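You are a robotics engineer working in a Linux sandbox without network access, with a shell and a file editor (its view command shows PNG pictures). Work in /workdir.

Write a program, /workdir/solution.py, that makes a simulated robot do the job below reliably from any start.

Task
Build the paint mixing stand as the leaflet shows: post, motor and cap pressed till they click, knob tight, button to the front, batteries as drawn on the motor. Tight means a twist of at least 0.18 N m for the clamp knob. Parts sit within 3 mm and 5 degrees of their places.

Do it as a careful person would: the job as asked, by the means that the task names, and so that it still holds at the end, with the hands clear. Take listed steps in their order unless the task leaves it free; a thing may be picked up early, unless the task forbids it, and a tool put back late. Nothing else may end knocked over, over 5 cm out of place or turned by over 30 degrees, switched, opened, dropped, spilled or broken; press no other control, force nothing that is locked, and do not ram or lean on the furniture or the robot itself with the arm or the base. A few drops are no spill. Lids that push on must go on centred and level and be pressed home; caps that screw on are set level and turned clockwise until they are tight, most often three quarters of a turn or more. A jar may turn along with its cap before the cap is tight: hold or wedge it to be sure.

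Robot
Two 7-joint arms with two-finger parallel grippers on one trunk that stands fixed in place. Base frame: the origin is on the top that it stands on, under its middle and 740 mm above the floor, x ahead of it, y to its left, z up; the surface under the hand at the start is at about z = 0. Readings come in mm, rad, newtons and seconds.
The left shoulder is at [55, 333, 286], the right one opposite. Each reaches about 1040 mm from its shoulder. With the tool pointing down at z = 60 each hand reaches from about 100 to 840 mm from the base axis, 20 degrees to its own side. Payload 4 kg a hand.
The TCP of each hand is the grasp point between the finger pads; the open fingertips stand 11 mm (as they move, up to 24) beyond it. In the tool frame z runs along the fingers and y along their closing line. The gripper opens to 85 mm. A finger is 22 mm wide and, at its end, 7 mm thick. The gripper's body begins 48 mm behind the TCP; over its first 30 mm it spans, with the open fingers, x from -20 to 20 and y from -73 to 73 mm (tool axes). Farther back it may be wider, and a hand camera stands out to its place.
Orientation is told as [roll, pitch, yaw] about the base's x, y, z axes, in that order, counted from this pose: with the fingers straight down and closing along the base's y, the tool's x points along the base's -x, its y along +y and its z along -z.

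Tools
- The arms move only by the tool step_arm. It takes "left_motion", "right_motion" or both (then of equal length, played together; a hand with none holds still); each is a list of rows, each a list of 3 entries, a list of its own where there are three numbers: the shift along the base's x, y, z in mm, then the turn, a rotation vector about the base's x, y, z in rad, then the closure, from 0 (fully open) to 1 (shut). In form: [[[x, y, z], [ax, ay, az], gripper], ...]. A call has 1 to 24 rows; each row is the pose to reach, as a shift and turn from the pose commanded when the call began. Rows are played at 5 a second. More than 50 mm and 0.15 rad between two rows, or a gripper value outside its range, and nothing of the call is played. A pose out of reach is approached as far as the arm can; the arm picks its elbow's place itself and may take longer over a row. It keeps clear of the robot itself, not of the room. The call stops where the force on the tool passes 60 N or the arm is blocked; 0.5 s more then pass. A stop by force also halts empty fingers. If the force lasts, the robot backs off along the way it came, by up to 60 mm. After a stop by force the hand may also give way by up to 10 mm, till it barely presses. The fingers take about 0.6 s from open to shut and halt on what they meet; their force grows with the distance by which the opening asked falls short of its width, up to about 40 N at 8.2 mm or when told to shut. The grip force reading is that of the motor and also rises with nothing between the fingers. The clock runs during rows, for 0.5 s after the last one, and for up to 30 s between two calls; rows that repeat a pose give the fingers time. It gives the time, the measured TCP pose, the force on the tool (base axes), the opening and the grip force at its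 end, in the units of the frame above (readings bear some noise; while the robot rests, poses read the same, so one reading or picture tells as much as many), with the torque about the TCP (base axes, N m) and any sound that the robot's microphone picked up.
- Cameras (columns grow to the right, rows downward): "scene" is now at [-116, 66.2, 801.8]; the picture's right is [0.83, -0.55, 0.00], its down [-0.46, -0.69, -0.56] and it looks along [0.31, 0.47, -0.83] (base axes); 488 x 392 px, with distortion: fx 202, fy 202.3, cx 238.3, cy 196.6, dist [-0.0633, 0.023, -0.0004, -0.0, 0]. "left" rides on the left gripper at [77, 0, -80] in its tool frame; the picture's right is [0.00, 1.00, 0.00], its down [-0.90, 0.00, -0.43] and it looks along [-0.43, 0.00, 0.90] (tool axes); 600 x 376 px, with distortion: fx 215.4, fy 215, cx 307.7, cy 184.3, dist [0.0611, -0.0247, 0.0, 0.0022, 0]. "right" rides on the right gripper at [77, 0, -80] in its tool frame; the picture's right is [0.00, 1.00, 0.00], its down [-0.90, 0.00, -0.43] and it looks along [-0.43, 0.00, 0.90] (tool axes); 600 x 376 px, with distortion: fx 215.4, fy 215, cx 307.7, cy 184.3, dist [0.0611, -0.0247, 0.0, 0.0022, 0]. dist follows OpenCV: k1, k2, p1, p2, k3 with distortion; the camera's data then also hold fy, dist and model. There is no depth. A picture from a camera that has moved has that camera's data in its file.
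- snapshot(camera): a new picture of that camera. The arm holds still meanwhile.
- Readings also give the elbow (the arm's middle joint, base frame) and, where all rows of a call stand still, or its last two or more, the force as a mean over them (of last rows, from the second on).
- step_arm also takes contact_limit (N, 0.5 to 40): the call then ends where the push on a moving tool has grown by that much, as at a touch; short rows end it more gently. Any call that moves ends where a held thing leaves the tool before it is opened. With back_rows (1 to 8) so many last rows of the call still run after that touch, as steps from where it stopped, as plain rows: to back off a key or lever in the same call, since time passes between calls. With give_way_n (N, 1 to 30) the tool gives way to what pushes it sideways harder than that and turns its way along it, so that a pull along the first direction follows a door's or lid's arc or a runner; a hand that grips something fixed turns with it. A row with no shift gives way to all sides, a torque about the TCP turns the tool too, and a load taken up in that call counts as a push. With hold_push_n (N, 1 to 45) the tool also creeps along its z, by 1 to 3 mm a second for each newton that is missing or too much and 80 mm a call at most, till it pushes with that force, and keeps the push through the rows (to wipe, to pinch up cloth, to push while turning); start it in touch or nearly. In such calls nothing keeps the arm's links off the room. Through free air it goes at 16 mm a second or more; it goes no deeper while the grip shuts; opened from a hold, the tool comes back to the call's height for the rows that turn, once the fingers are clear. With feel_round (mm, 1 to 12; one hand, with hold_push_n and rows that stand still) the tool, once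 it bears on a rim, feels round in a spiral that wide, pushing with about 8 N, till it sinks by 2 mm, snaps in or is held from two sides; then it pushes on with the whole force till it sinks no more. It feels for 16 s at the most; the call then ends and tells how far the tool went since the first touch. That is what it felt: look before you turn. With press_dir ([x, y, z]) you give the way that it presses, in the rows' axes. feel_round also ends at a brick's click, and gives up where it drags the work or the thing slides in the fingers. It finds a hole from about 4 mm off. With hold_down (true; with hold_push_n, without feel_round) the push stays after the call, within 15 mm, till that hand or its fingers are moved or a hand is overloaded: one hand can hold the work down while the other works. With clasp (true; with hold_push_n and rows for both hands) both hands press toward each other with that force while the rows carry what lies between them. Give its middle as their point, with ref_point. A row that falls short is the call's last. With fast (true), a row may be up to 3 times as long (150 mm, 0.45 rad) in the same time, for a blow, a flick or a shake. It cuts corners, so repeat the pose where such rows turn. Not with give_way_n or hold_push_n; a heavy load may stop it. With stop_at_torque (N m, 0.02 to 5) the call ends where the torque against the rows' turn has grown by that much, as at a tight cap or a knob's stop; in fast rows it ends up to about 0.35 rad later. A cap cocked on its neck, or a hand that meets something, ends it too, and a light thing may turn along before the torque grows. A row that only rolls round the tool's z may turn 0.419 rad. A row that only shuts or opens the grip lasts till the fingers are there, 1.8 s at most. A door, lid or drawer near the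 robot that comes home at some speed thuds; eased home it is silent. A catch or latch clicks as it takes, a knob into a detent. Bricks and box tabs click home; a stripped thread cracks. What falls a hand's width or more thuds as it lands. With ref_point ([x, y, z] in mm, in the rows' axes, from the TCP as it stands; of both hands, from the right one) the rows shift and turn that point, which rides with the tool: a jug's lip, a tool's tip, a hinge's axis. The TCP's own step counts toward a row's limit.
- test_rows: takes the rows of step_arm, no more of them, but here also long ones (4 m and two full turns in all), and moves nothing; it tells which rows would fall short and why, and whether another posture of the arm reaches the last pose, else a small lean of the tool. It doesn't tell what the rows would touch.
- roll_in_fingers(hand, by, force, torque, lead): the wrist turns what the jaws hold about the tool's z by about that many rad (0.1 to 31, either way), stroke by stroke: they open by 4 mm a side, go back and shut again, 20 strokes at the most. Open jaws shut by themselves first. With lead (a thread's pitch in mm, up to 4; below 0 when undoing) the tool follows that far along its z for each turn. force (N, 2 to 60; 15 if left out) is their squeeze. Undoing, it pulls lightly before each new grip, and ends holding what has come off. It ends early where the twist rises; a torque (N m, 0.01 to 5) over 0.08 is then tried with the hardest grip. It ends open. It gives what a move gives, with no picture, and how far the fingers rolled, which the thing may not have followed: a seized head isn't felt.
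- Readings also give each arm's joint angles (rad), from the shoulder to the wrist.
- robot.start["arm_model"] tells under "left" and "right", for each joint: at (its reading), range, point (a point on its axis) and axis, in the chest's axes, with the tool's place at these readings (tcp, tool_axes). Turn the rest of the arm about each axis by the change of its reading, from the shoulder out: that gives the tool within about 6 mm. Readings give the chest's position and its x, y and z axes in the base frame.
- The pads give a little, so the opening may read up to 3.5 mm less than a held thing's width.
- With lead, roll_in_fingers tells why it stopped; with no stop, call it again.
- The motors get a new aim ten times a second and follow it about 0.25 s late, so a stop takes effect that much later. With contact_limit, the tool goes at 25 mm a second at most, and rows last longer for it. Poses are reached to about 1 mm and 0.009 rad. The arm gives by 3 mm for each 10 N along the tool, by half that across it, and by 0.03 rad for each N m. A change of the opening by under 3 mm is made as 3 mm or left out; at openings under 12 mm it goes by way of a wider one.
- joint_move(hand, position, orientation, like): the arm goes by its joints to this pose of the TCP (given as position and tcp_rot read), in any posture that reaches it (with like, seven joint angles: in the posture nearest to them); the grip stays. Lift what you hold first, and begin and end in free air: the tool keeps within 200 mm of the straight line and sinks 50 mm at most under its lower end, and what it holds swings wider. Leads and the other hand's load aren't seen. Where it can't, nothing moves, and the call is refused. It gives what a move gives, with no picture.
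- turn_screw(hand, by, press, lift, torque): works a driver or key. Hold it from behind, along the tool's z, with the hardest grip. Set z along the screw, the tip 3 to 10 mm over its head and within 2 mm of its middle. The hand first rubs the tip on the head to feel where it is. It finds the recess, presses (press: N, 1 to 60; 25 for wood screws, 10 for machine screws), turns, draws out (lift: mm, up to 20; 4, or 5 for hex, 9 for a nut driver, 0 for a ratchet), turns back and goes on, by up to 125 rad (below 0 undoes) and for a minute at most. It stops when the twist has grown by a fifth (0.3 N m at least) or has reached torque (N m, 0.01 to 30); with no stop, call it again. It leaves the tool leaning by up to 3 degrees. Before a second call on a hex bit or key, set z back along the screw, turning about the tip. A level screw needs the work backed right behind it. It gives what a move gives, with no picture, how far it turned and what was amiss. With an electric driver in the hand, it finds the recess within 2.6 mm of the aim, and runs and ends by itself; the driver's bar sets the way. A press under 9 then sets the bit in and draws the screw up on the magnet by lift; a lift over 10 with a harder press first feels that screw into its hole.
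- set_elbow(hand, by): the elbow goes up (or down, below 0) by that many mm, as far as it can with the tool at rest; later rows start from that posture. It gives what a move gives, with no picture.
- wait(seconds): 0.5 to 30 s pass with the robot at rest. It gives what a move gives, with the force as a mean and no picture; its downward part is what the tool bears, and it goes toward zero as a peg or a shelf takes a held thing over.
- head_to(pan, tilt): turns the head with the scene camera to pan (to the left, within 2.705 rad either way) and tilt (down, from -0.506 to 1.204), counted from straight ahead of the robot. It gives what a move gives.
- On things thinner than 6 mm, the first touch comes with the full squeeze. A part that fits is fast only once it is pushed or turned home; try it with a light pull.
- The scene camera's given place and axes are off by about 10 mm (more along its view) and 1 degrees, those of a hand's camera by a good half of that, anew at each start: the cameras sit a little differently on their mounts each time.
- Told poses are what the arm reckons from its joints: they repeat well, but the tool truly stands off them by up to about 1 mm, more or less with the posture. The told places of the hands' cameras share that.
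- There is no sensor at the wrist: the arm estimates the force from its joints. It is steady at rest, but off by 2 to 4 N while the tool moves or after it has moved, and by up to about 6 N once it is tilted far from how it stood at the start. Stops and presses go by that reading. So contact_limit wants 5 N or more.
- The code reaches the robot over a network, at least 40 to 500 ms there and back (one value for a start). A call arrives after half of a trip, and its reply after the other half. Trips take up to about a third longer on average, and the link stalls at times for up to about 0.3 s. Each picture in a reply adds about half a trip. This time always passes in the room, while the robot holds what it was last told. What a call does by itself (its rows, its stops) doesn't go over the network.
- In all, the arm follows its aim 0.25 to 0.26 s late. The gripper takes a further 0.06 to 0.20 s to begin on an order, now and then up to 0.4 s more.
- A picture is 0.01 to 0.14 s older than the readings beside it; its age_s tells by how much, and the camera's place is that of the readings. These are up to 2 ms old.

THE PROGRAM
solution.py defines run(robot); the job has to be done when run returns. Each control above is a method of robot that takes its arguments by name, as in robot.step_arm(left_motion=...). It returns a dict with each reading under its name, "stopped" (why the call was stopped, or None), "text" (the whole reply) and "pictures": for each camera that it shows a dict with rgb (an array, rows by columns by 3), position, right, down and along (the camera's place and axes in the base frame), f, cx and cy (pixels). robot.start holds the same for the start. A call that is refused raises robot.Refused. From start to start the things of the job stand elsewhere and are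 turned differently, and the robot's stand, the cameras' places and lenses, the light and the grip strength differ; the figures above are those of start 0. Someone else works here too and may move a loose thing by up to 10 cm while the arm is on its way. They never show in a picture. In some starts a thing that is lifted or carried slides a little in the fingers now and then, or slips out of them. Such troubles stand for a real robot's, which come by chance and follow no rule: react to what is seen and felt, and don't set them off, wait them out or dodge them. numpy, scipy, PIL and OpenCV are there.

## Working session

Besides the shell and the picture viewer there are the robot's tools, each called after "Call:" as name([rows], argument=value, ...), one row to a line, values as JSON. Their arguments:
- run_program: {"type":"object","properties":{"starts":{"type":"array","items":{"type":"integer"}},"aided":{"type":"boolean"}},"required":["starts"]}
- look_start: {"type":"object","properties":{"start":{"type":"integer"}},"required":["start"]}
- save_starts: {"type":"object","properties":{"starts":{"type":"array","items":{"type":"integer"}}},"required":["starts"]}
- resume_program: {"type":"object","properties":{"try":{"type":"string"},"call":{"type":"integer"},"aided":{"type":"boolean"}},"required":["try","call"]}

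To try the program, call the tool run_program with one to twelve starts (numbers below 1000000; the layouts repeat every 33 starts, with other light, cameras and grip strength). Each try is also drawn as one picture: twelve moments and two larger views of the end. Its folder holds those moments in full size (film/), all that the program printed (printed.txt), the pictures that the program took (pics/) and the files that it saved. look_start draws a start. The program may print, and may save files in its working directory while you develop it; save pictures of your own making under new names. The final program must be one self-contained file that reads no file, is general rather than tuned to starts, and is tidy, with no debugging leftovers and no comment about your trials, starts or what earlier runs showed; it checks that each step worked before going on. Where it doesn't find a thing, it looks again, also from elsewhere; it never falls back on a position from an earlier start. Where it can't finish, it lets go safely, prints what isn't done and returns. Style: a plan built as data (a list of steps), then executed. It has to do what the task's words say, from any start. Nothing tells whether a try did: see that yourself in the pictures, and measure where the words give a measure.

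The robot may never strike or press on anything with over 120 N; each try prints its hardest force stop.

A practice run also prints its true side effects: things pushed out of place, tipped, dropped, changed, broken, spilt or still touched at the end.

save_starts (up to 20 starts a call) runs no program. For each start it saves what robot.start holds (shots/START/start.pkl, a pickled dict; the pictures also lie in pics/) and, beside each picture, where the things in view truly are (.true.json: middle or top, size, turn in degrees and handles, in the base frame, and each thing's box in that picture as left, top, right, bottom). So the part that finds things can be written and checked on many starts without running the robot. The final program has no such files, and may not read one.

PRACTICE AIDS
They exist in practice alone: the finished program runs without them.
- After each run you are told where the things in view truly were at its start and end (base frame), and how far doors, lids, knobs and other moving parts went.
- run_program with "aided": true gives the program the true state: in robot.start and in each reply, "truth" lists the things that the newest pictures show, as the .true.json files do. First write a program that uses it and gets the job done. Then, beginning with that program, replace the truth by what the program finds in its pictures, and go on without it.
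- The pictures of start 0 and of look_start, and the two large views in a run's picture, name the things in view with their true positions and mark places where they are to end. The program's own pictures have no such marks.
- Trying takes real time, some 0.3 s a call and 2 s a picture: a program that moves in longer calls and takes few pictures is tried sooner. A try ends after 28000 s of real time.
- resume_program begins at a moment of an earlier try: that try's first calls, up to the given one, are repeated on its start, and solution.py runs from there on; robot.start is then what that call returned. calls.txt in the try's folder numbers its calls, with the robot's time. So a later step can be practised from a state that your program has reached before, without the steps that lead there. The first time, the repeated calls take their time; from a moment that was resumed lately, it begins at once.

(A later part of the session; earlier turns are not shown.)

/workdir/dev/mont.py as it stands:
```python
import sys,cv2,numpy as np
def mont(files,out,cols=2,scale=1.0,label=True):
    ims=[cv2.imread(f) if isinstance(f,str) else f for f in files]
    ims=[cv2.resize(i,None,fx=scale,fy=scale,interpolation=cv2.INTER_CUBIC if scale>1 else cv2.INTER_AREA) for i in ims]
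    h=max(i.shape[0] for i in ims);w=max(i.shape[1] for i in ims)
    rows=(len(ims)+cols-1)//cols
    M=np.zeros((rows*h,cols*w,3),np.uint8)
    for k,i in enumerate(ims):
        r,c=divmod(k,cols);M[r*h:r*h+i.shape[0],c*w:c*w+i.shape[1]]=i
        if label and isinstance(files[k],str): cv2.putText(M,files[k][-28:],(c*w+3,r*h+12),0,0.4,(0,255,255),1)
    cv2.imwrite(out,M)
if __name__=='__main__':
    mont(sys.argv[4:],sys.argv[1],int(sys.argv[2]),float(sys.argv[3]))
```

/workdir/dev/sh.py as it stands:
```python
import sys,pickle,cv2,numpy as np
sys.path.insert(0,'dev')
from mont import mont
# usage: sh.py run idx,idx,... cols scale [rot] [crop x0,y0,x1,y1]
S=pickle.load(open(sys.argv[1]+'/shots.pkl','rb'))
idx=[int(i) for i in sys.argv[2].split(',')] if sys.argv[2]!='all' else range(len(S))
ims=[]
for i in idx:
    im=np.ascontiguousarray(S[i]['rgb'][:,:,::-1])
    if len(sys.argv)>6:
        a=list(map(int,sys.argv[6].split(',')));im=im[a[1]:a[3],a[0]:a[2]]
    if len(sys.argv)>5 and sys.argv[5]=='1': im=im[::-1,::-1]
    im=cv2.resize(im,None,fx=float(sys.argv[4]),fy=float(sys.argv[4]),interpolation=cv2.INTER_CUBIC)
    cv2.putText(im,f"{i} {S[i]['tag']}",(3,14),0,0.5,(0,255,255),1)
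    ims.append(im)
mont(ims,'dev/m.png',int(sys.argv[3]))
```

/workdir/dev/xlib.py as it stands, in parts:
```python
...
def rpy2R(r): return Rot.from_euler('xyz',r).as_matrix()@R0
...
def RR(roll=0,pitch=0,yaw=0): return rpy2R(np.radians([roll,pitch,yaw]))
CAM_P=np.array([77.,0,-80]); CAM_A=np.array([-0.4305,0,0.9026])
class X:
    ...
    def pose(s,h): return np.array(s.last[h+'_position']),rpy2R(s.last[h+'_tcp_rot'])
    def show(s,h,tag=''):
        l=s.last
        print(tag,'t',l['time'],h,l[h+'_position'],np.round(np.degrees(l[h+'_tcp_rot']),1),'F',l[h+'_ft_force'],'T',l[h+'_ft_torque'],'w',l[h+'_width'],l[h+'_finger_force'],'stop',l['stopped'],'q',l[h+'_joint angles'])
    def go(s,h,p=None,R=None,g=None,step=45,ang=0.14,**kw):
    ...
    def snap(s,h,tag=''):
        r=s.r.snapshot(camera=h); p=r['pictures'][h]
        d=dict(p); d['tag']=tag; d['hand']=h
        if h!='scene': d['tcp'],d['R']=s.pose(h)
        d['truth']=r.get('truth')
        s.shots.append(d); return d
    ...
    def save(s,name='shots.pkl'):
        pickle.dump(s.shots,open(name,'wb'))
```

View /workdir/dev/m.png

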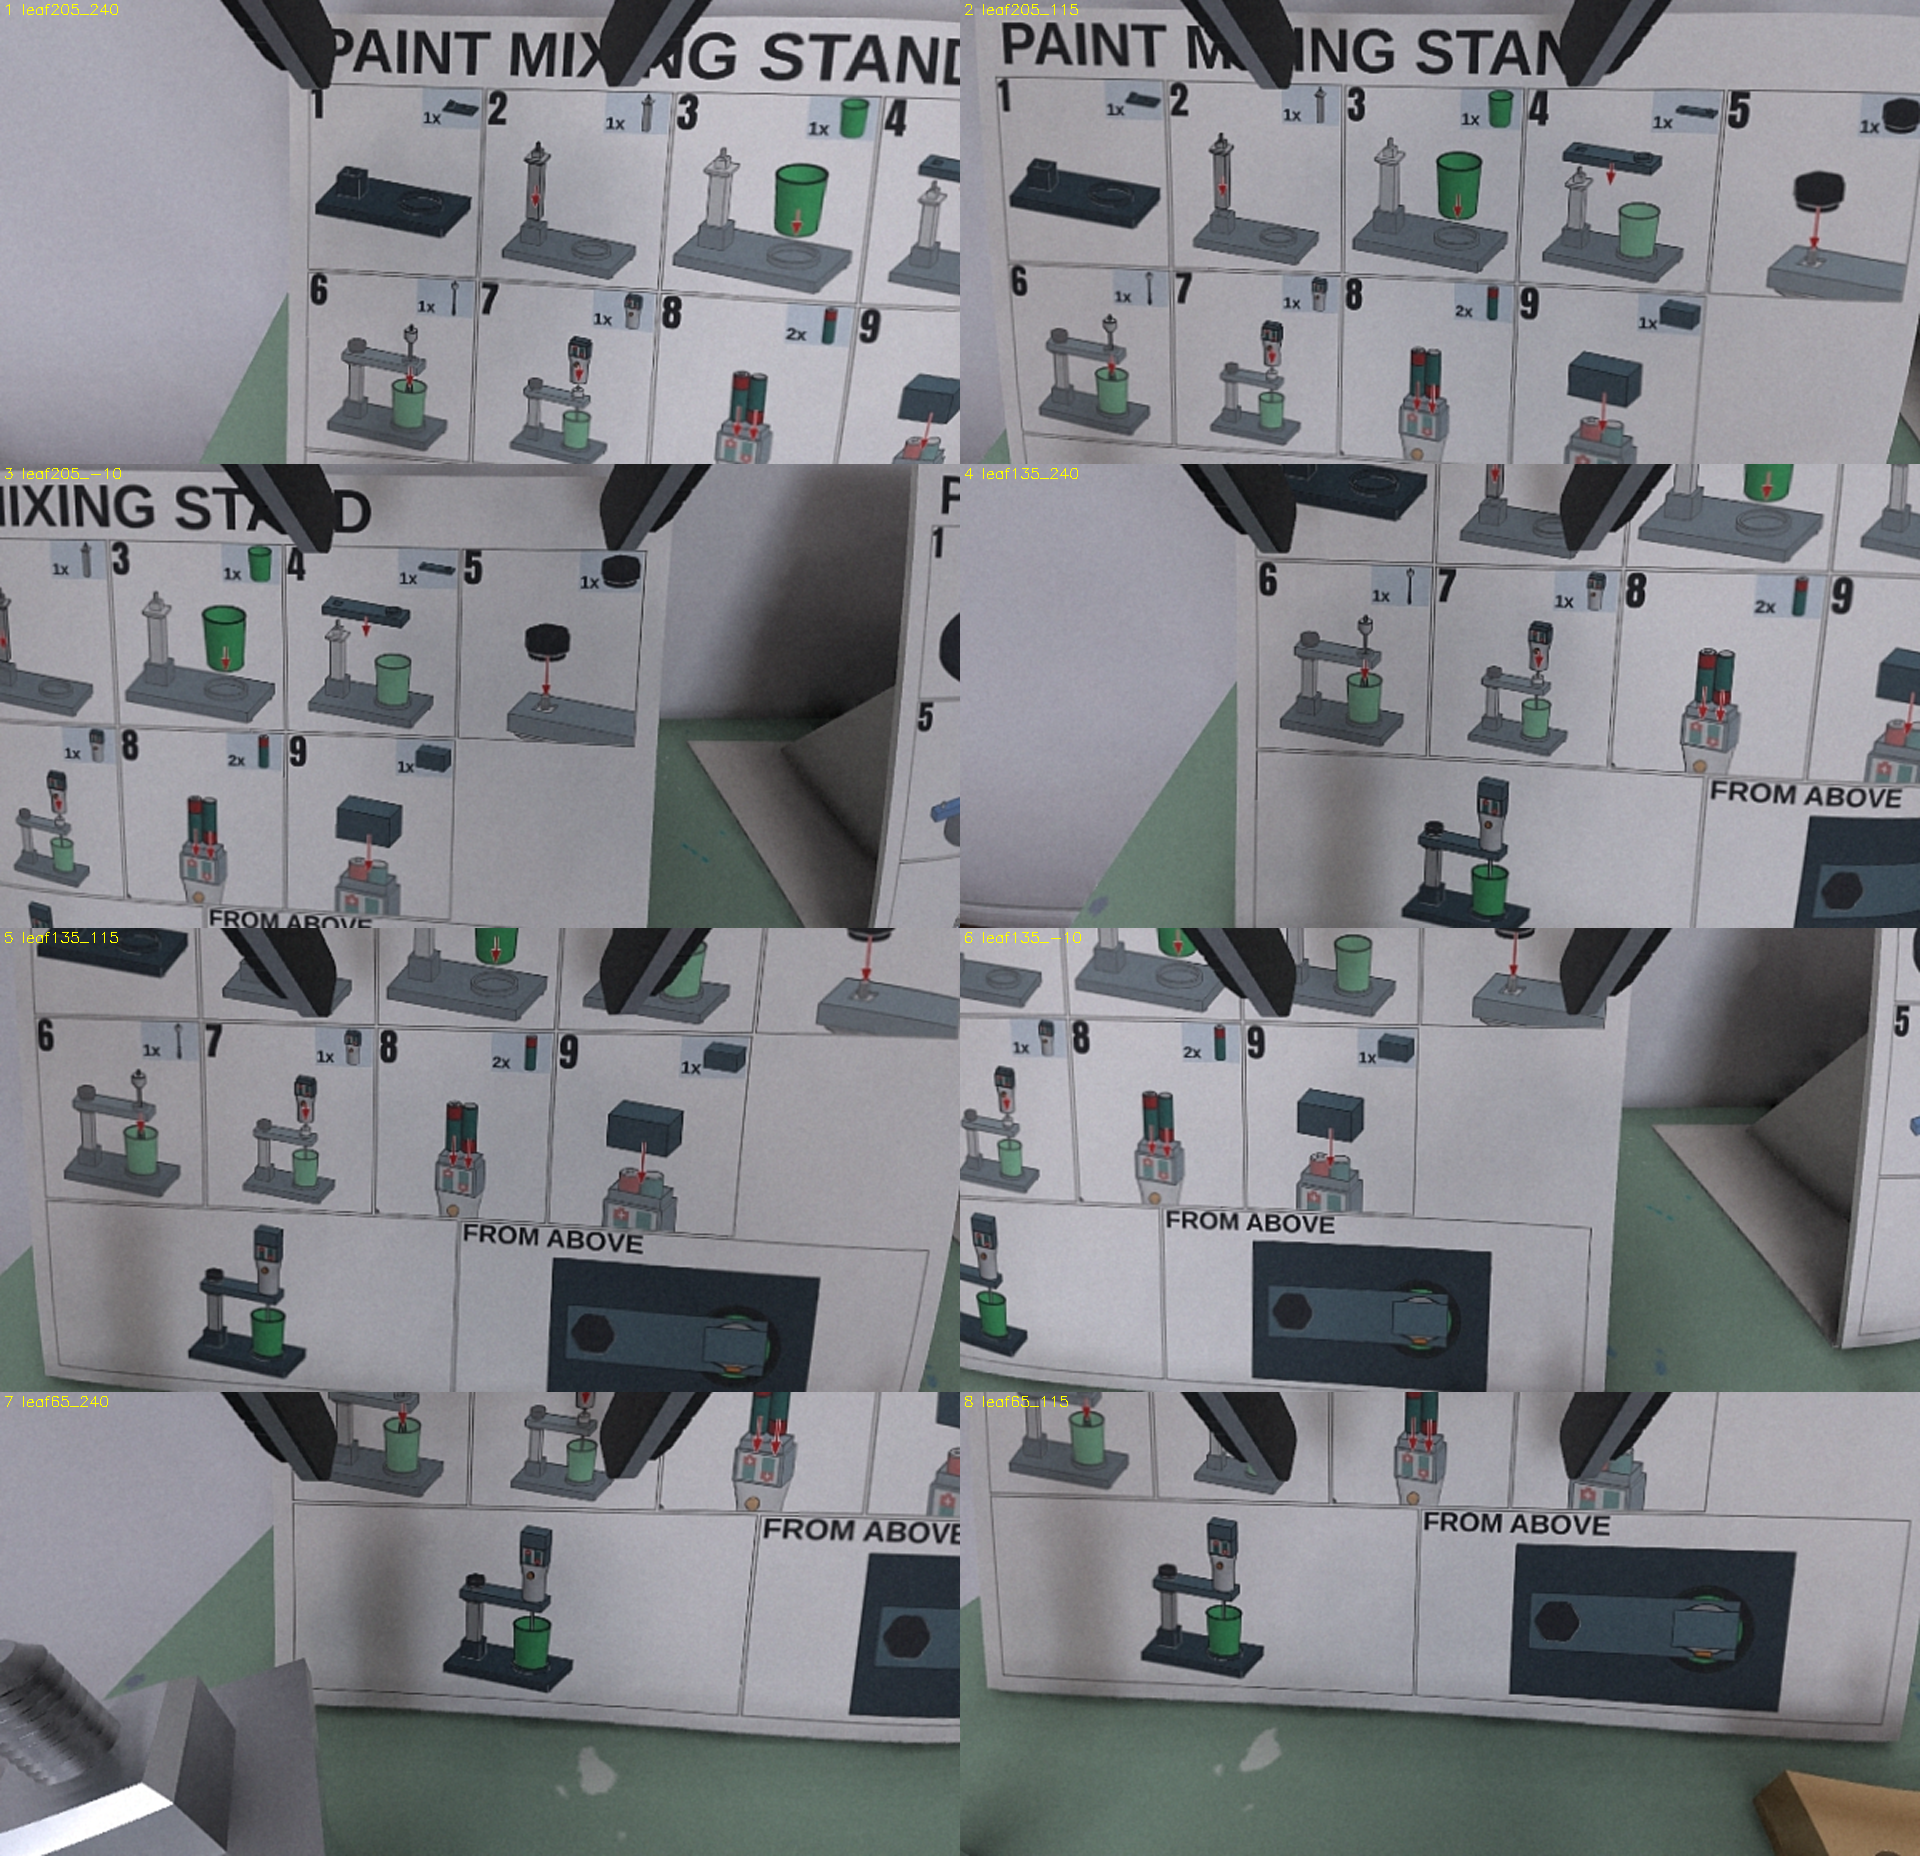

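```bash
cd /workdir; python3 - <<'E'
import pickle,numpy as np,sys
sys.path.insert(0,'dev')
from xlib import *
for s in range(0,33,3):
    d=pickle.load(open(f'shots/{s}/start.pkl','rb'))
    for c in('left','right'):
        p=d['pictures'][c]; R=rpy2R(d[c+'_tcp_rot'])
        print(s,c,p['f'],p['fy'],p['cx'],p['cy'],p['dist'],np.round(R.T@(p['position']-d[c+'_position']),1),np.round(R.T@p['along'],4),np.round(R.T@p['right'],4))
    p=d['pictures']['scene'];print(s,p['f'],p['fy'],p['cx'],p['cy'],p['dist'],p['position'],d['head pan, tilt'])
E
cat > dev/e2.py <<'E'
def run(robot):
    x=X(robot)
    x.go('right',[330,-330,380])
    T={}
    for t in robot.start['truth']: T.setdefault(t['name'],[]).append(t)
    def tour(h,name,c,top,views):
        for (roll,pitch,yaw,clear) in views:
            R=RR(roll,pitch,yaw)
            a=R@CAM_A
            for dist in range(90,500,5):
                cam=np.array(c,float)-a*dist
                p=cam-R@CAM_P
                if p[2]>=clear and cam[2]>=clear+20: break
            p0,_=x.pose(h)
            x.go(h,[p0[0],p0[1],max(p0[2],200)])
            x.go(h,[p[0],p[1],max(p[2],200)],R)
            x.go(h,p,R); x.show(h,name)
            x.snap(h,f'{name} {roll} {pitch} {yaw}')
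    c=T['mixer stand base'][0]['centre']
    tour('left','base',[c[0],c[1],15],48,[(0,0,0,80),(0,25,0,80),(0,0,90,170),(0,0,-90,80),(0,-20,0,80),(0,0,45,170),(0,0,-45,80)])
    c=T['mixer arm'][0]['centre']
    tour('left','arm',c,20,[(0,0,0,200),(0,25,0,50),(0,0,-90,50),(0,0,-135,60),(0,0,90,60)])
    c=T['mixer motor'][0]['centre']
    tour('left','motor',c,45,[(0,25,0,80),(0,0,-90,80),(0,0,-45,80),(0,0,45,160),(0,0,90,80)])
    c=T['square post'][0]['centre']
    tour('left','post',[c[0],c[1],120],136,[(0,25,0,165),(0,0,-60,165),(0,0,60,165),(0,-20,0,165)])
    c=T['clamp knob'][0]['centre']
    tour('left','knob',c,19,[(0,25,0,70),(0,0,60,70)])
    x.go('left',[330,330,380],RR())
    c=T['battery cap'][0]['centre']
    tour('right','cap',c,25,[(0,25,0,70),(0,0,0,70),(0,0,90,70),(0,0,45,70)])
    c=T['red-tipped battery'][0]['centre']
    tour('right','bat',c,50,[(0,25,0,75),(0,0,0,75),(0,0,90,75)])
    c=T['green mixing beaker'][0]['centre']
    tour('right','beaker',c,78,[(0,25,0,110),(0,0,90,110),(0,0,170,110)])
    c=T['whisk holder'][0]['centre']
    tour('right','holder',c,172,[(0,25,0,200),(0,0,0,200),(0,0,90,200),(0,-25,0,200)])
    x.go('right',[330,-330,380],RR())
    x.save()
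E
cat dev/xlib.py dev/e2.py > solution.py
```

```text
0 left 215.4 215.0 307.7 184.3 [ 0.0611 -0.0247  0.      0.0022  0.    ] [ 76.8   0.2 -81. ] [-4.306e-01  8.000e-04  9.026e-01] [-0.0023  1.     -0.002 ]
0 right 215.4 215.0 307.7 184.3 [ 0.0611 -0.0247  0.      0.0022  0.    ] [ 77.1   0.4 -78.8] [-0.4304  0.      0.9026] [-1.7e-03  1.0e+00 -9.0e-04]
0 202.0 202.3 238.3 196.6 [-0.0633  0.023  -0.0004 -0.      0.    ] [-116.    66.2  801.8] [0.984, 0.976]
3 left 215.4 215.0 307.7 184.3 [ 0.0611 -0.0247  0.      0.0022  0.    ] [ 77.    0.2 -81.1] [-4.314e-01 -5.000e-04  9.022e-01] [-7.e-04  1.e+00  2.e-04]
3 right 215.4 215.0 307.7 184.3 [ 0.0611 -0.0247  0.      0.0022  0.    ] [ 73.7  -0.5 -73.3] [-4.310e-01  4.000e-04  9.024e-01] [9.e-04 1.e+00 0.e+00]
3 249.9 250.2 238.3 196.6 [-0.0633  0.023  -0.0004 -0.      0.    ] [-97.    7.7 787.4] [0.12, 1.176]
6 left 215.4 215.0 307.7 184.3 [ 0.0611 -0.0247  0.      0.0022  0.    ] [ 76.9  -0.3 -81.2] [-4.302e-01  2.000e-04  9.027e-01] [1.4e-03 1.0e+00 4.0e-04]
6 right 215.4 215.0 307.7 184.3 [ 0.0611 -0.0247  0.      0.0022  0.    ] [ 76.7   0.1 -79. ] [-4.318e-01  8.000e-04  9.020e-01] [0.0021 1.     0.    ]
6 246.6 246.9 238.3 196.6 [-0.0633  0.023  -0.0004 -0.      0.    ] [-100.5   15.3  785.9] [0.251, 1.201]
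9 left 215.4 215.0 307.7 184.3 [ 0.0611 -0.0247  0.      0.0022  0.    ] [ 77.1   0.1 -81.1] [-0.4313 -0.0024  0.9022] [-0.0011  1.      0.0021]
9 right 215.4 215.0 307.7 184.3 [ 0.0611 -0.0247  0.      0.0022  0.    ] [ 77.5   0.2 -78.8] [-0.4316 -0.0023  0.9021] [-6.0e-04  1.0e+00  2.2e-03]
9 221.9 222.2 238.3 196.6 [-0.0633  0.023  -0.0004 -0.      0.    ] [-96.9  15.3 788.4] [0.239, 1.161]
12 left 215.4 215.0 307.7 184.3 [ 0.0611 -0.0247  0.      0.0022  0.    ] [ 76.   0. -79.] [-0.4311 -0.0012  0.9024] [4.0e-04 1.0e+00 1.6e-03]
12 right 215.4 215.0 307.7 184.3 [ 0.0611 -0.0247  0.      0.0022  0.    ] [ 76.8   0.4 -79. ] [-4.301e-01 -6.000e-04  9.027e-01] [0.0014 1.     0.0013]
12 260.9 261.2 238.3 196.6 [-0.0633  0.023  -0.0004 -0.      0.    ] [-100.4   26.1  788.5] [0.414, 1.159]
15 left 215.4 215.0 307.7 184.3 [ 0.0611 -0.0247  0.      0.0022  0.    ] [ 77.   -0.2 -81.2] [-4.296e-01  8.000e-04  9.030e-01] [ 7.e-04  1.e+00 -6.e-04]
15 right 215.4 215.0 307.7 184.3 [ 0.0611 -0.0247  0.      0.0022  0.    ] [ 76.6  -0.1 -79. ] [-4.299e-01  9.000e-04  9.029e-01] [ 2.e-04  1.e+00 -9.e-04]
15 199.8 200.0 238.3 196.6 [-0.0633  0.023  -0.0004 -0.      0.    ] [-95.6  17.9 790. ] [0.272, 1.136]
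18 left 215.4 215.0 307.7 184.3 [ 0.0611 -0.0247  0.      0.0022  0.    ] [ 77.   -0.1 -80.9] [-4.305e-01  6.000e-04  9.026e-01] [-2.e-04  1.e+00 -7.e-04]
18 right 215.4 215.0 307.7 184.3 [ 0.0611 -0.0247  0.      0.0022  0.    ] [ 77.1  -0.4 -79.1] [-0.4308  0.0017  0.9025] [ 1.0e-04  1.0e+00 -1.8e-03]
18 215.0 215.3 238.3 196.6 [-0.0633  0.023  -0.0004 -0.      0.    ] [-110.8   62.2  801.3] [0.901, 0.981]
21 left 215.4 215.0 307.7 184.3 [ 0.0611 -0.0247  0.      0.0022  0.    ] [ 76.8   0.2 -81.4] [-4.288e-01  3.000e-04  9.034e-01] [-0.e+00  1.e+00 -3.e-04]
21 right 215.4 215.0 307.7 184.3 [ 0.0611 -0.0247  0.      0.0022  0.    ] [ 76.4   0.3 -78.7] [-4.283e-01 -8.000e-04  9.037e-01] [-6.e-04  1.e+00  5.e-04]
21 200.2 200.5 238.3 196.6 [-0.0633  0.023  -0.0004 -0.      0.    ] [-93.8   2.2 789.4] [0.033, 1.145]
24 left 215.4 215.0 307.7 184.3 [ 0.0611 -0.0247  0.      0.0022  0.    ] [ 77.   -0.3 -81.2] [-0.4306  0.0021  0.9025] [ 5.e-04  1.e+00 -2.e-03]
24 right 215.4 215.0 307.7 184.3 [ 0.0611 -0.0247  0.      0.0022  0.    ] [ 76.3   0.5 -78.8] [-0.4296  0.001   0.903 ] [ 0.     1.    -0.001]
24 265.8 266.2 238.3 196.6 [-0.0633  0.023  -0.0004 -0.      0.    ] [-88.   26.6 798.6] [0.353, 1.016]
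27 left 215.4 215.0 307.7 184.3 [ 0.0611 -0.0247  0.      0.0022  0.    ] [ 76.8  -0.1 -80.8] [-4.304e-01 -4.000e-04  9.027e-01] [-6.e-04  1.e+00  2.e-04]
27 right 215.4 215.0 307.7 184.3 [ 0.0611 -0.0247  0.      0.0022  0.    ] [ 77.2  -0.5 -79. ] [-0.4316 -0.0013  0.9021] [-1.2e-03  1.0e+00  9.0e-04]
27 199.3 199.6 238.3 196.6 [-0.0633  0.023  -0.0004 -0.      0.    ] [-107.2   45.2  792.1] [0.709, 1.105]
30 left 215.4 215.0 307.7 184.3 [ 0.0611 -0.0247  0.      0.0022  0.    ] [ 76.8   0.1 -81.3] [-0.4303 -0.0011  0.9027] [-1.6e-03  1.0e+00  4.0e-04]
30 right 215.4 215.0 307.7 184.3 [ 0.0611 -0.0247  0.      0.0022  0.    ] [ 77.5   0.2 -78.9] [-4.315e-01 -4.000e-04  9.021e-01] [-1.2e-03  1.0e+00 -2.0e-04]
30 227.7 228.0 238.3 196.6 [-0.0633  0.023  -0.0004 -0.      0.    ] [-96.3   8.4 788. ] [0.131, 1.168]
```

Call:
run_program(starts=[1], aided=true)

```text
start 1: the program ran to its end; ended at 232 s after 151 calls; force stops 1, the hardest at 60 N; side effects: none; picture: runs/004_start1/film.png
truly, at the start (base frame, mm): green mixing beaker middle [119.0, -166.0, 39.0], turned -75.0 degrees; mixer arm middle [168.0, 220.0, 10.0], turned 103.0 degrees; long whisk middle [369.0, -117.0, 101.0], turned -103.0 degrees; red-tipped battery middle [213.0, 9.0, 25.0], turned -68.0 degrees; red-tipped battery middle [381.0, -67.0, 31.0], turned -103.0 degrees; square post middle [389.0, 273.0, 68.0], turned -64.0 degrees; clamp knob middle [313.0, 354.0, 10.0], turned -98.0 degrees; mixer motor middle [287.0, 283.0, 19.0], turned -33.0 degrees; battery cap middle [233.0, -60.0, 12.0], turned 40.0 degrees; whisk holder middle [379.0, -71.0, 74.0], turned -103.0 degrees; mixer leaflet middle [554.0, 115.0, 133.0], turned -94.0 degrees; orange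 spinner arm middle [335.0, -240.0, 13.0], turned 0.0 degrees; blue spinner arm middle [335.0, -305.0, 13.0], turned 0.0 degrees; mixer stand base middle [295.0, 124.0, 24.0], turned -90.0 degrees; spinner leaflet middle [569.0, -440.0, 133.0], turned -90.0 degrees; canvas peg middle [185.0, -240.0, 15.0], turned -90.0 degrees
truly, at the end (base frame, mm): green mixing beaker middle [119.0, -166.0, 39.0], turned -75.0 degrees; mixer arm middle [168.0, 220.0, 10.0], turned 103.0 degrees; long whisk middle [369.0, -117.0, 101.0], turned -103.0 degrees; red-tipped battery middle [213.0, 9.0, 25.0], turned -68.0 degrees; red-tipped battery middle [381.0, -67.0, 31.0], turned -103.0 degrees; square post middle [389.0, 273.0, 68.0], turned -64.0 degrees; clamp knob middle [313.0, 354.0, 10.0], turned -98.0 degrees; mixer motor middle [287.0, 283.0, 19.0], turned -33.0 degrees; battery cap middle [233.0, -60.0, 12.0], turned 40.0 degrees; blue spinner arm middle [335.0, -305.0, 13.0], turned 0.0 degrees; orange spinner arm middle [335.0, -240.0, 13.0], turned 0.0 degrees; spinner base middle [310.0, -440.0, 40.0], turned -90.0 degrees; spinner leaflet middle [569.0, -440.0, 133.0], turned -90.0 degrees; canvas peg middle [185.0, -295.0, 15.0], turned -90.0 degrees; thrust ring middle [195.0, -355.0, 6.0], turned -90.0 degrees; canvas peg middle [185.0, -240.0, 15.0], turned -90.0 degrees
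None q [2.094, -0.768, 1.854, 2.45, 1.133, 0.829, 0.986]
cap t 150.1 right [267.7, -61.0, 71.9] [ 0.3 25.2 -0.1] F [0.3, -1.1, 1.1] T [0.28, 0.02, -0.07] w 85.1 0.1 stop None q [0.766, 0.67, 0.148, 1.902, -0.426, 0.984, 2.817]
cap t 155.2 right [243.3, -60.1, 71.3] [-0.3  0.   0. ] F [0.9, 2.0, 0.4] T [-0.29, 0.14, 0.07] w 85.1 0.1 stop None q [1.073, 0.463, 0.131, 2.222, -0.126, 0.468, 2.299]
cap t 162.2 right [231.4, -50.3, 70.9] [ 0.4  0.3 89.9] F [0.0, 0.8, -0.1] T [-0.09, 0.01, 0.09] w 85.1 0.0 stop None q [0.284, 0.777, -1.086, 2.183, 0.993, 0.827, 2.684]
cap t 167.7 right [239.8, -53.4, 72.3] [ 0.1  0.  44.9] F [-0.1, 1.0, -1.6] T [-0.12, 0.0, 0.05] w 85.1 0.1 stop None q [0.295, 0.721, -1.005, 2.187, 0.935, 0.761, 1.984]
bat t 173.7 right [247.4, 8.8, 80.0] [ 0.  24.9  0.2] F [0.6, 2.8, 0.7] T [-0.33, 0.15, 0.09] w 85.1 0.1 stop None q [0.262, 0.941, -0.941, 1.754, 0.405, 1.012, 1.845]
bat t 178.7 right [227.4, 9.3, 76.0] [ 0.1  0.3 -0.1] F [-0.4, 1.5, 0.0] T [-0.17, -0.14, 0.04] w 85.1 0.0 stop None q [0.567, 0.675, -0.778, 2.032, 0.71, 0.726, 1.346]
bat t 185.2 right [212.4, 23.2, 75.9] [ 0.2  0.2 90. ] F [-0.6, 1.6, -0.7] T [-0.13, -0.11, 0.11] w 85.1 0.1 stop None q [0.442, 0.902, -1.161, 2.002, 1.023, 0.998, 2.581]
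beaker t 191.7 right [152.6, -166.1, 114.2] [-0.1 25.5  0.1] F [0.4, 1.2, -0.6] T [-0.08, 0.08, 0.05] w 85.1 0.0 stop None q [-0.154, 0.642, -1.091, 2.327, 0.295, 0.805, 1.981]
beaker t 198.3 right [119.4, -161.5, 127.7] [ 0.1  0.3 90.1] F [0.8, 0.8, -0.3] T [-0.09, 0.1, -0.02] w 85.1 0.0 stop None q [0.016, 0.457, -1.557, 2.529, 0.705, 0.745, 2.581]
beaker t 204.3 right [116.4, -163.5, 135.3] [1.000e-01 0.000e+00 1.699e+02] F [0.0, -1.7, -2.2] T [0.23, 0.03, 0.04] w 85.1 0.1 stop None q [0.401, 1.232, -2.159, 2.529, 0.901, 1.6, 3.063]
holder t 212.3 right [413.0, -70.8, 204.0] [ 0.2 24.9  0. ] F [0.8, -0.1, -0.6] T [-0.04, 0.18, -0.15] w 85.1 0.1 stop None q [-0.065, 1.094, -1.407, 1.299, 0.663, 1.71, 1.925]
holder t 216.5 right [357.8, -70.5, 201.3] [-0.1 -0.1  0.1] F [-0.6, 0.8, -0.2] T [-0.11, -0.19, -0.1] w 85.1 0.0 stop None q [-0.119, 0.812, -1.466, 1.808, 0.838, 1.335, 1.587]
holder t 222.5 right [378.7, -93.3, 202.4] [-0.2 -0.3 90.2] F [-0.4, 0.2, 1.3] T [0.05, -0.13, 0.07] w 85.1 0.1 stop None q [-0.166, 1.101, -1.784, 1.806, 1.068, 1.644, 3.004]
holder t 228.4 right [278.1, -71.1, 202.3] [  0.  -24.9   0.2] F [0.1, -0.3, -2.0] T [0.04, -0.15, 0.02] w 85.1 0.1 stop None q [0.164, 0.482, -1.429, 2.204, 1.038, 1.162, 0.974]
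```

```bash
cd /workdir; cut -c1-230 runs/004_start1/printed.txt | head -26; python3 dev/sh.py runs/004_start1 0,1,2,3,4,5,6,7,8,9,10,11 3 1.05 1
```

```text
base t 8.3 left [301.2, 123.6, 84.0] [0. 0. 0.] F [-1.6, -0.8, -1.2] T [0.08, -0.16, 0.11] w 85.1 0.0 stop None q [0.286, 0.483, -0.55, 2.224, 0.482, 0.55, 1.939]
base t 13.3 left [329.0, 124.2, 84.5] [ 0.2 25.  -0.1] F [0.7, 1.0, -0.7] T [-0.08, 0.03, 0.17] w 85.1 0.0 stop None q [0.068, 0.778, -0.634, 1.81, 0.209, 1.047, 2.374]
base t 19.6 left [294.7, 86.3, 174.3] [ 0.2  0.2 89.9] F [-1.7, -0.8, -0.5] T [0.07, -0.22, 0.26] w 85.1 0.0 stop None q [0.482, 0.278, -0.387, 2.04, 0.133, 0.846, 0.628]
base t 28.2 left [294.4, 118.2, 83.1] [  0.2   0.3 -90. ] F [-0.4, -0.9, -1.4] T [0.09, 0.02, 0.27] w 85.1 0.0 stop None q [0.789, 0.414, 0.068, 2.244, -0.047, 0.485, -2.255]
base t 38.7 left [277.1, 123.7, 81.2] [  0.4 -20.   -0.4] F [-0.1, 0.5, -0.4] T [-0.16, 0.06, 0.04] w 85.1 0.1 stop None q [1.833, 0.55, 1.047, 2.532, -1.162, 0.211, -2.913]
base t 43.3 left [276.3, 122.1, 200.0] [ -0.2 -18.4   3.2] F [-0.2, -0.6, -1.2] T [-0.09, -0.02, 0.26] w 85.1 0.0 stop None q [2.26, 0.798, 2.012, 2.314, -0.761, 1.002, -3.061]
base t 48.6 left [298.4, 120.6, 83.2] [  0.1   0.  -45.2] F [-0.9, 0.6, -2.2] T [-0.02, -0.16, 0.17] w 85.1 0.1 stop None q [1.541, 0.684, 1.197, 2.265, -0.918, 0.831, -2.07]
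arm t 53.3 left [158.7, 195.5, 200.5] [  0.1  -0.2 -10.6] F [-1.1, -1.6, -1.6] T [0.26, -0.21, 0.28] w 85.1 0.2 stop None q [2.403, 0.721, 2.351, 2.438, -0.508, 1.29, -2.717]
arm t 58.3 left [202.3, 220.4, 55.6] [ 0.  25.1  0.3] F [-1.3, 0.8, -1.4] T [-0.11, -0.08, 0.21] w 85.1 0.0 stop None q [1.166, 0.89, 1.194, 2.382, -0.878, 1.15, -2.393]
arm t 65.1 left [168.2, 200.6, 162.5] [  0.2   0.3 -90. ] F [-0.7, -0.5, -1.1] T [-0.04, -0.12, 0.17] w 85.1 0.1 stop None q [2.567, 0.408, 2.169, 2.529, -0.426, 0.897, -1.653]
arm t 69.7 left [157.3, 209.4, 173.3] [  -0.2    0.  -135.3] F [-0.5, 0.3, -0.9] T [-0.04, -0.05, 0.24] w 85.1 0.1 stop None q [2.667, 0.449, 2.323, 2.529, -0.391, 0.97, -0.843]
arm t 77.5 left [168.9, 234.3, 177.5] [ 0.1 -0.3 90.3] F [-0.9, 0.4, -2.2] T [-0.12, -0.11, 0.21] w 85.1 0.0 stop None q [3.06, 0.293, 2.669, 2.531, -0.166, 0.883, 1.299]
motor t 83.9 left [321.1, 283.1, 84.3] [ 0.1 25.2  0.2] F [-0.9, 1.4, -4.0] T [-0.31, 0.03, 0.18] w 85.1 0.1 stop None q [2.634, -0.771, 2.288, 2.035, 0.489, 1.068, 2.48]
motor t 90.5 left [285.7, 274.3, 83.9] [  0.   0. -90.] F [-1.7, -1.2, -0.7] T [0.12, -0.37, 0.11] w 85.1 0.0 stop None q [2.485, -1.342, 1.243, 2.515, 1.173, 1.571, 2.815]
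motor t 96.0 left [292.0, 277.2, 84.1] [ -0.1  -0.1 -45. ] F [-0.8, -0.4, -1.5] T [0.09, -0.04, 0.13] w 85.1 0.1 stop None q [2.395, -1.117, 1.436, 2.503, 1.189, 1.286, 2.196]
motor t 102.3 left [266.6, 262.7, 160.8] [ 0.2  0.1 44.9] F [-0.5, -0.6, -0.8] T [0.03, 0.03, 0.21] w 85.1 0.1 stop None q [2.096, -0.492, 1.405, 2.423, 0.627, 0.916, 1.229]
motor t 107.5 left [286.7, 291.4, 83.6] [ 0.2  0.  89.9] F [-0.3, -1.2, -0.2] T [0.27, 0.07, 0.17] w 85.1 0.0 stop None q [2.421, -0.513, 2.059, 2.52, 0.927, 0.571, 0.426]
post t 113.9 left [423.7, 272.6, 169.6] [ 0.1 25.   0. ] F [-0.3, -0.7, -1.9] T [0.09, 0.14, 0.22] w 85.1 0.2 stop None q [2.543, -1.155, 1.616, 1.604, 0.791, 1.758, 2.133]
post t 119.3 left [396.6, 258.6, 166.2] [  0.   -0.2 -59.9] F [-1.4, -0.6, -1.1] T [0.07, -0.2, 0.09] w 85.1 0.1 stop None q [2.459, -1.218, 1.232, 2.075, 1.1, 1.674, 2.709]
post t 125.6 left [397.7, 286.4, 166.3] [-0.1  0.3 59.8] F [-0.3, -1.5, -1.1] T [0.35, 0.02, 0.18] w 85.1 0.1 stop None q [2.271, -0.785, 1.606, 2.086, 0.862, 1.187, 1.04]
post t 130.7 left [392.4, 273.1, 166.0] [ -0.1 -20.    0.2] F [-0.5, -0.5, -0.8] T [0.08, -0.16, 0.21] w 85.1 0.1 stop None q [2.244, -0.838, 1.332, 2.41, 1.274, 1.169, 1.525]
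knob t 135.9 left [346.6, 353.8, 82.8] [-0.7 25.5 -0.4] F [-1.7, -0.5, 0.8] T [-0.08, -0.19, 0.14] w 85.1 0.2 stop stopped in row 3 (left hand): the force on the tool passed its limit at 60 N (the readings are from after the stop)
knob t 142.0 left [316.3, 360.5, 74.4] [ 0.2  0.1 59.9] F [-0.5, -0.2, -1.6] T [0.0, -0.02, 0.23] w 85.1 0.0 stop None q [2.094, -0.768, 1.854, 2.45, 1.133, 0.829, 0.986]
cap t 150.1 right [267.7, -61.0, 71.9] [ 0.3 25.2 -0.1] F [0.3, -1.1, 1.1] T [0.28, 0.02, -0.07] w 85.1 0.1 stop None q [0.766, 0.67, 0.148, 1.902, -0.426, 0.984, 2.817]
cap t 155.2 right [243.3, -60.1, 71.3] [-0.3  0.   0. ] F [0.9, 2.0, 0.4] T [-0.29, 0.14, 0.07] w 85.1 0.1 stop None q [1.073, 0.463, 0.131, 2.222, -0.126, 0.468, 2.299]
cap t 162.2 right [231.4, -50.3, 70.9] [ 0.4  0.3 89.9] F [0.0, 0.8, -0.1] T [-0.09, 0.01, 0.09] w 85.1 0.0 stop None q [0.284, 0.777, -1.086, 2.183, 0.993, 0.827, 2.684]
```

View /workdir/dev/m.png

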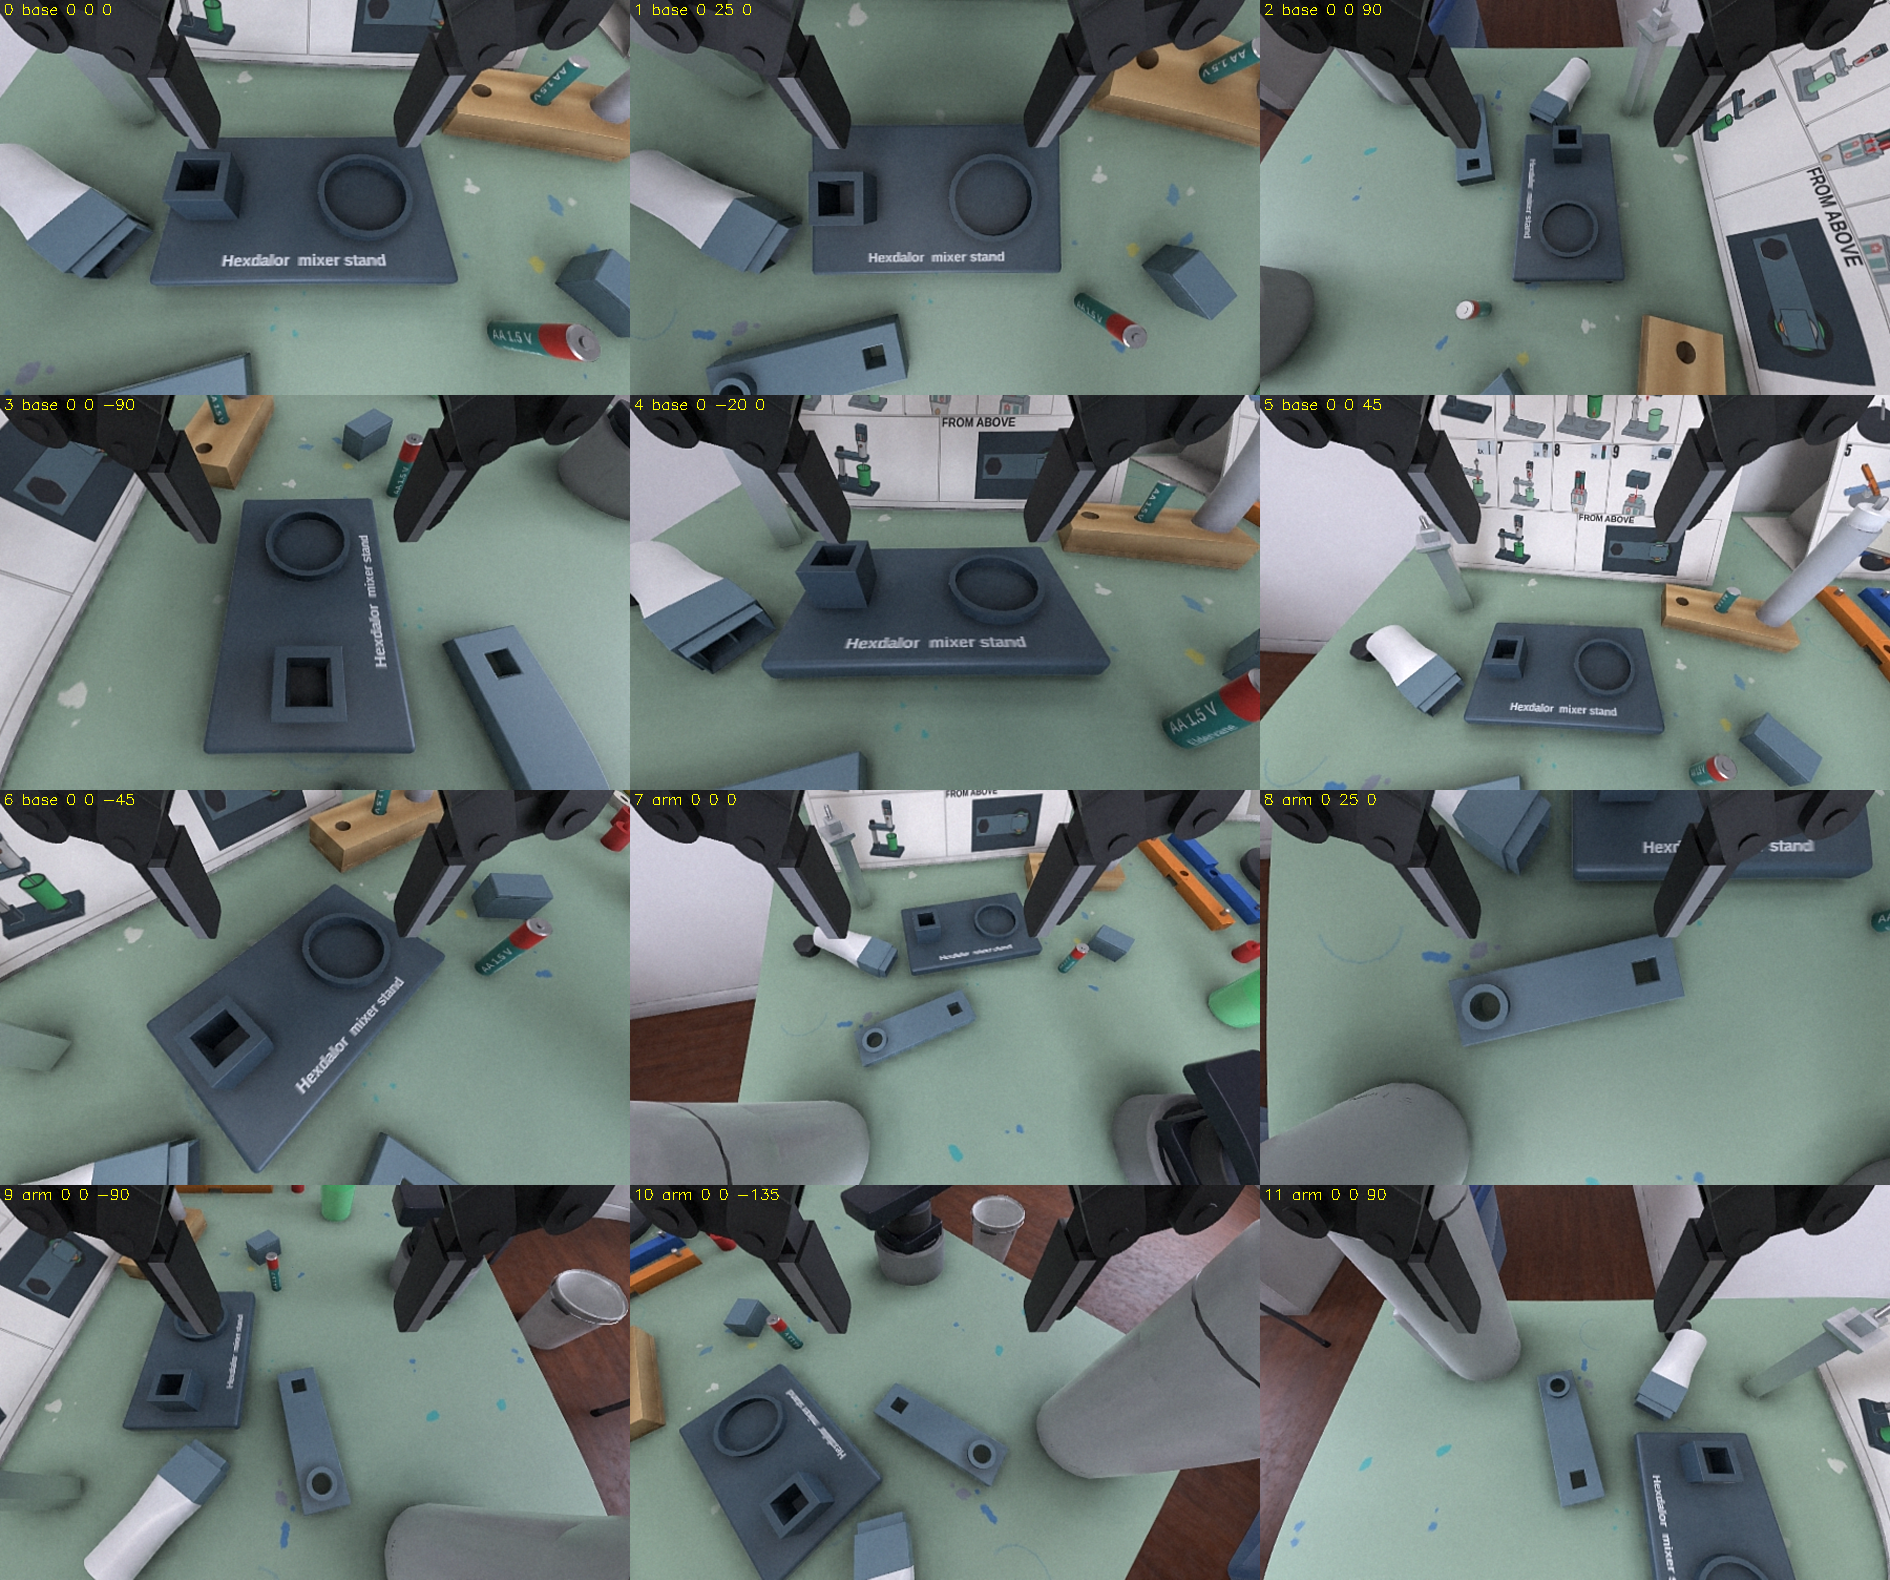

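```bash
cd /workdir; python3 dev/sh.py runs/004_start1 12,13,14,16,17,18,19,20,21,22,23,24,25,27,28 5 1.9 1 200,80,400,290; cp dev/m.png dev/m2.png;  python3 dev/sh.py runs/004_start1 29,30,31,32,33,34,35,36 3 1.6 1 100,40,500,330
```

```text
(no output)
```

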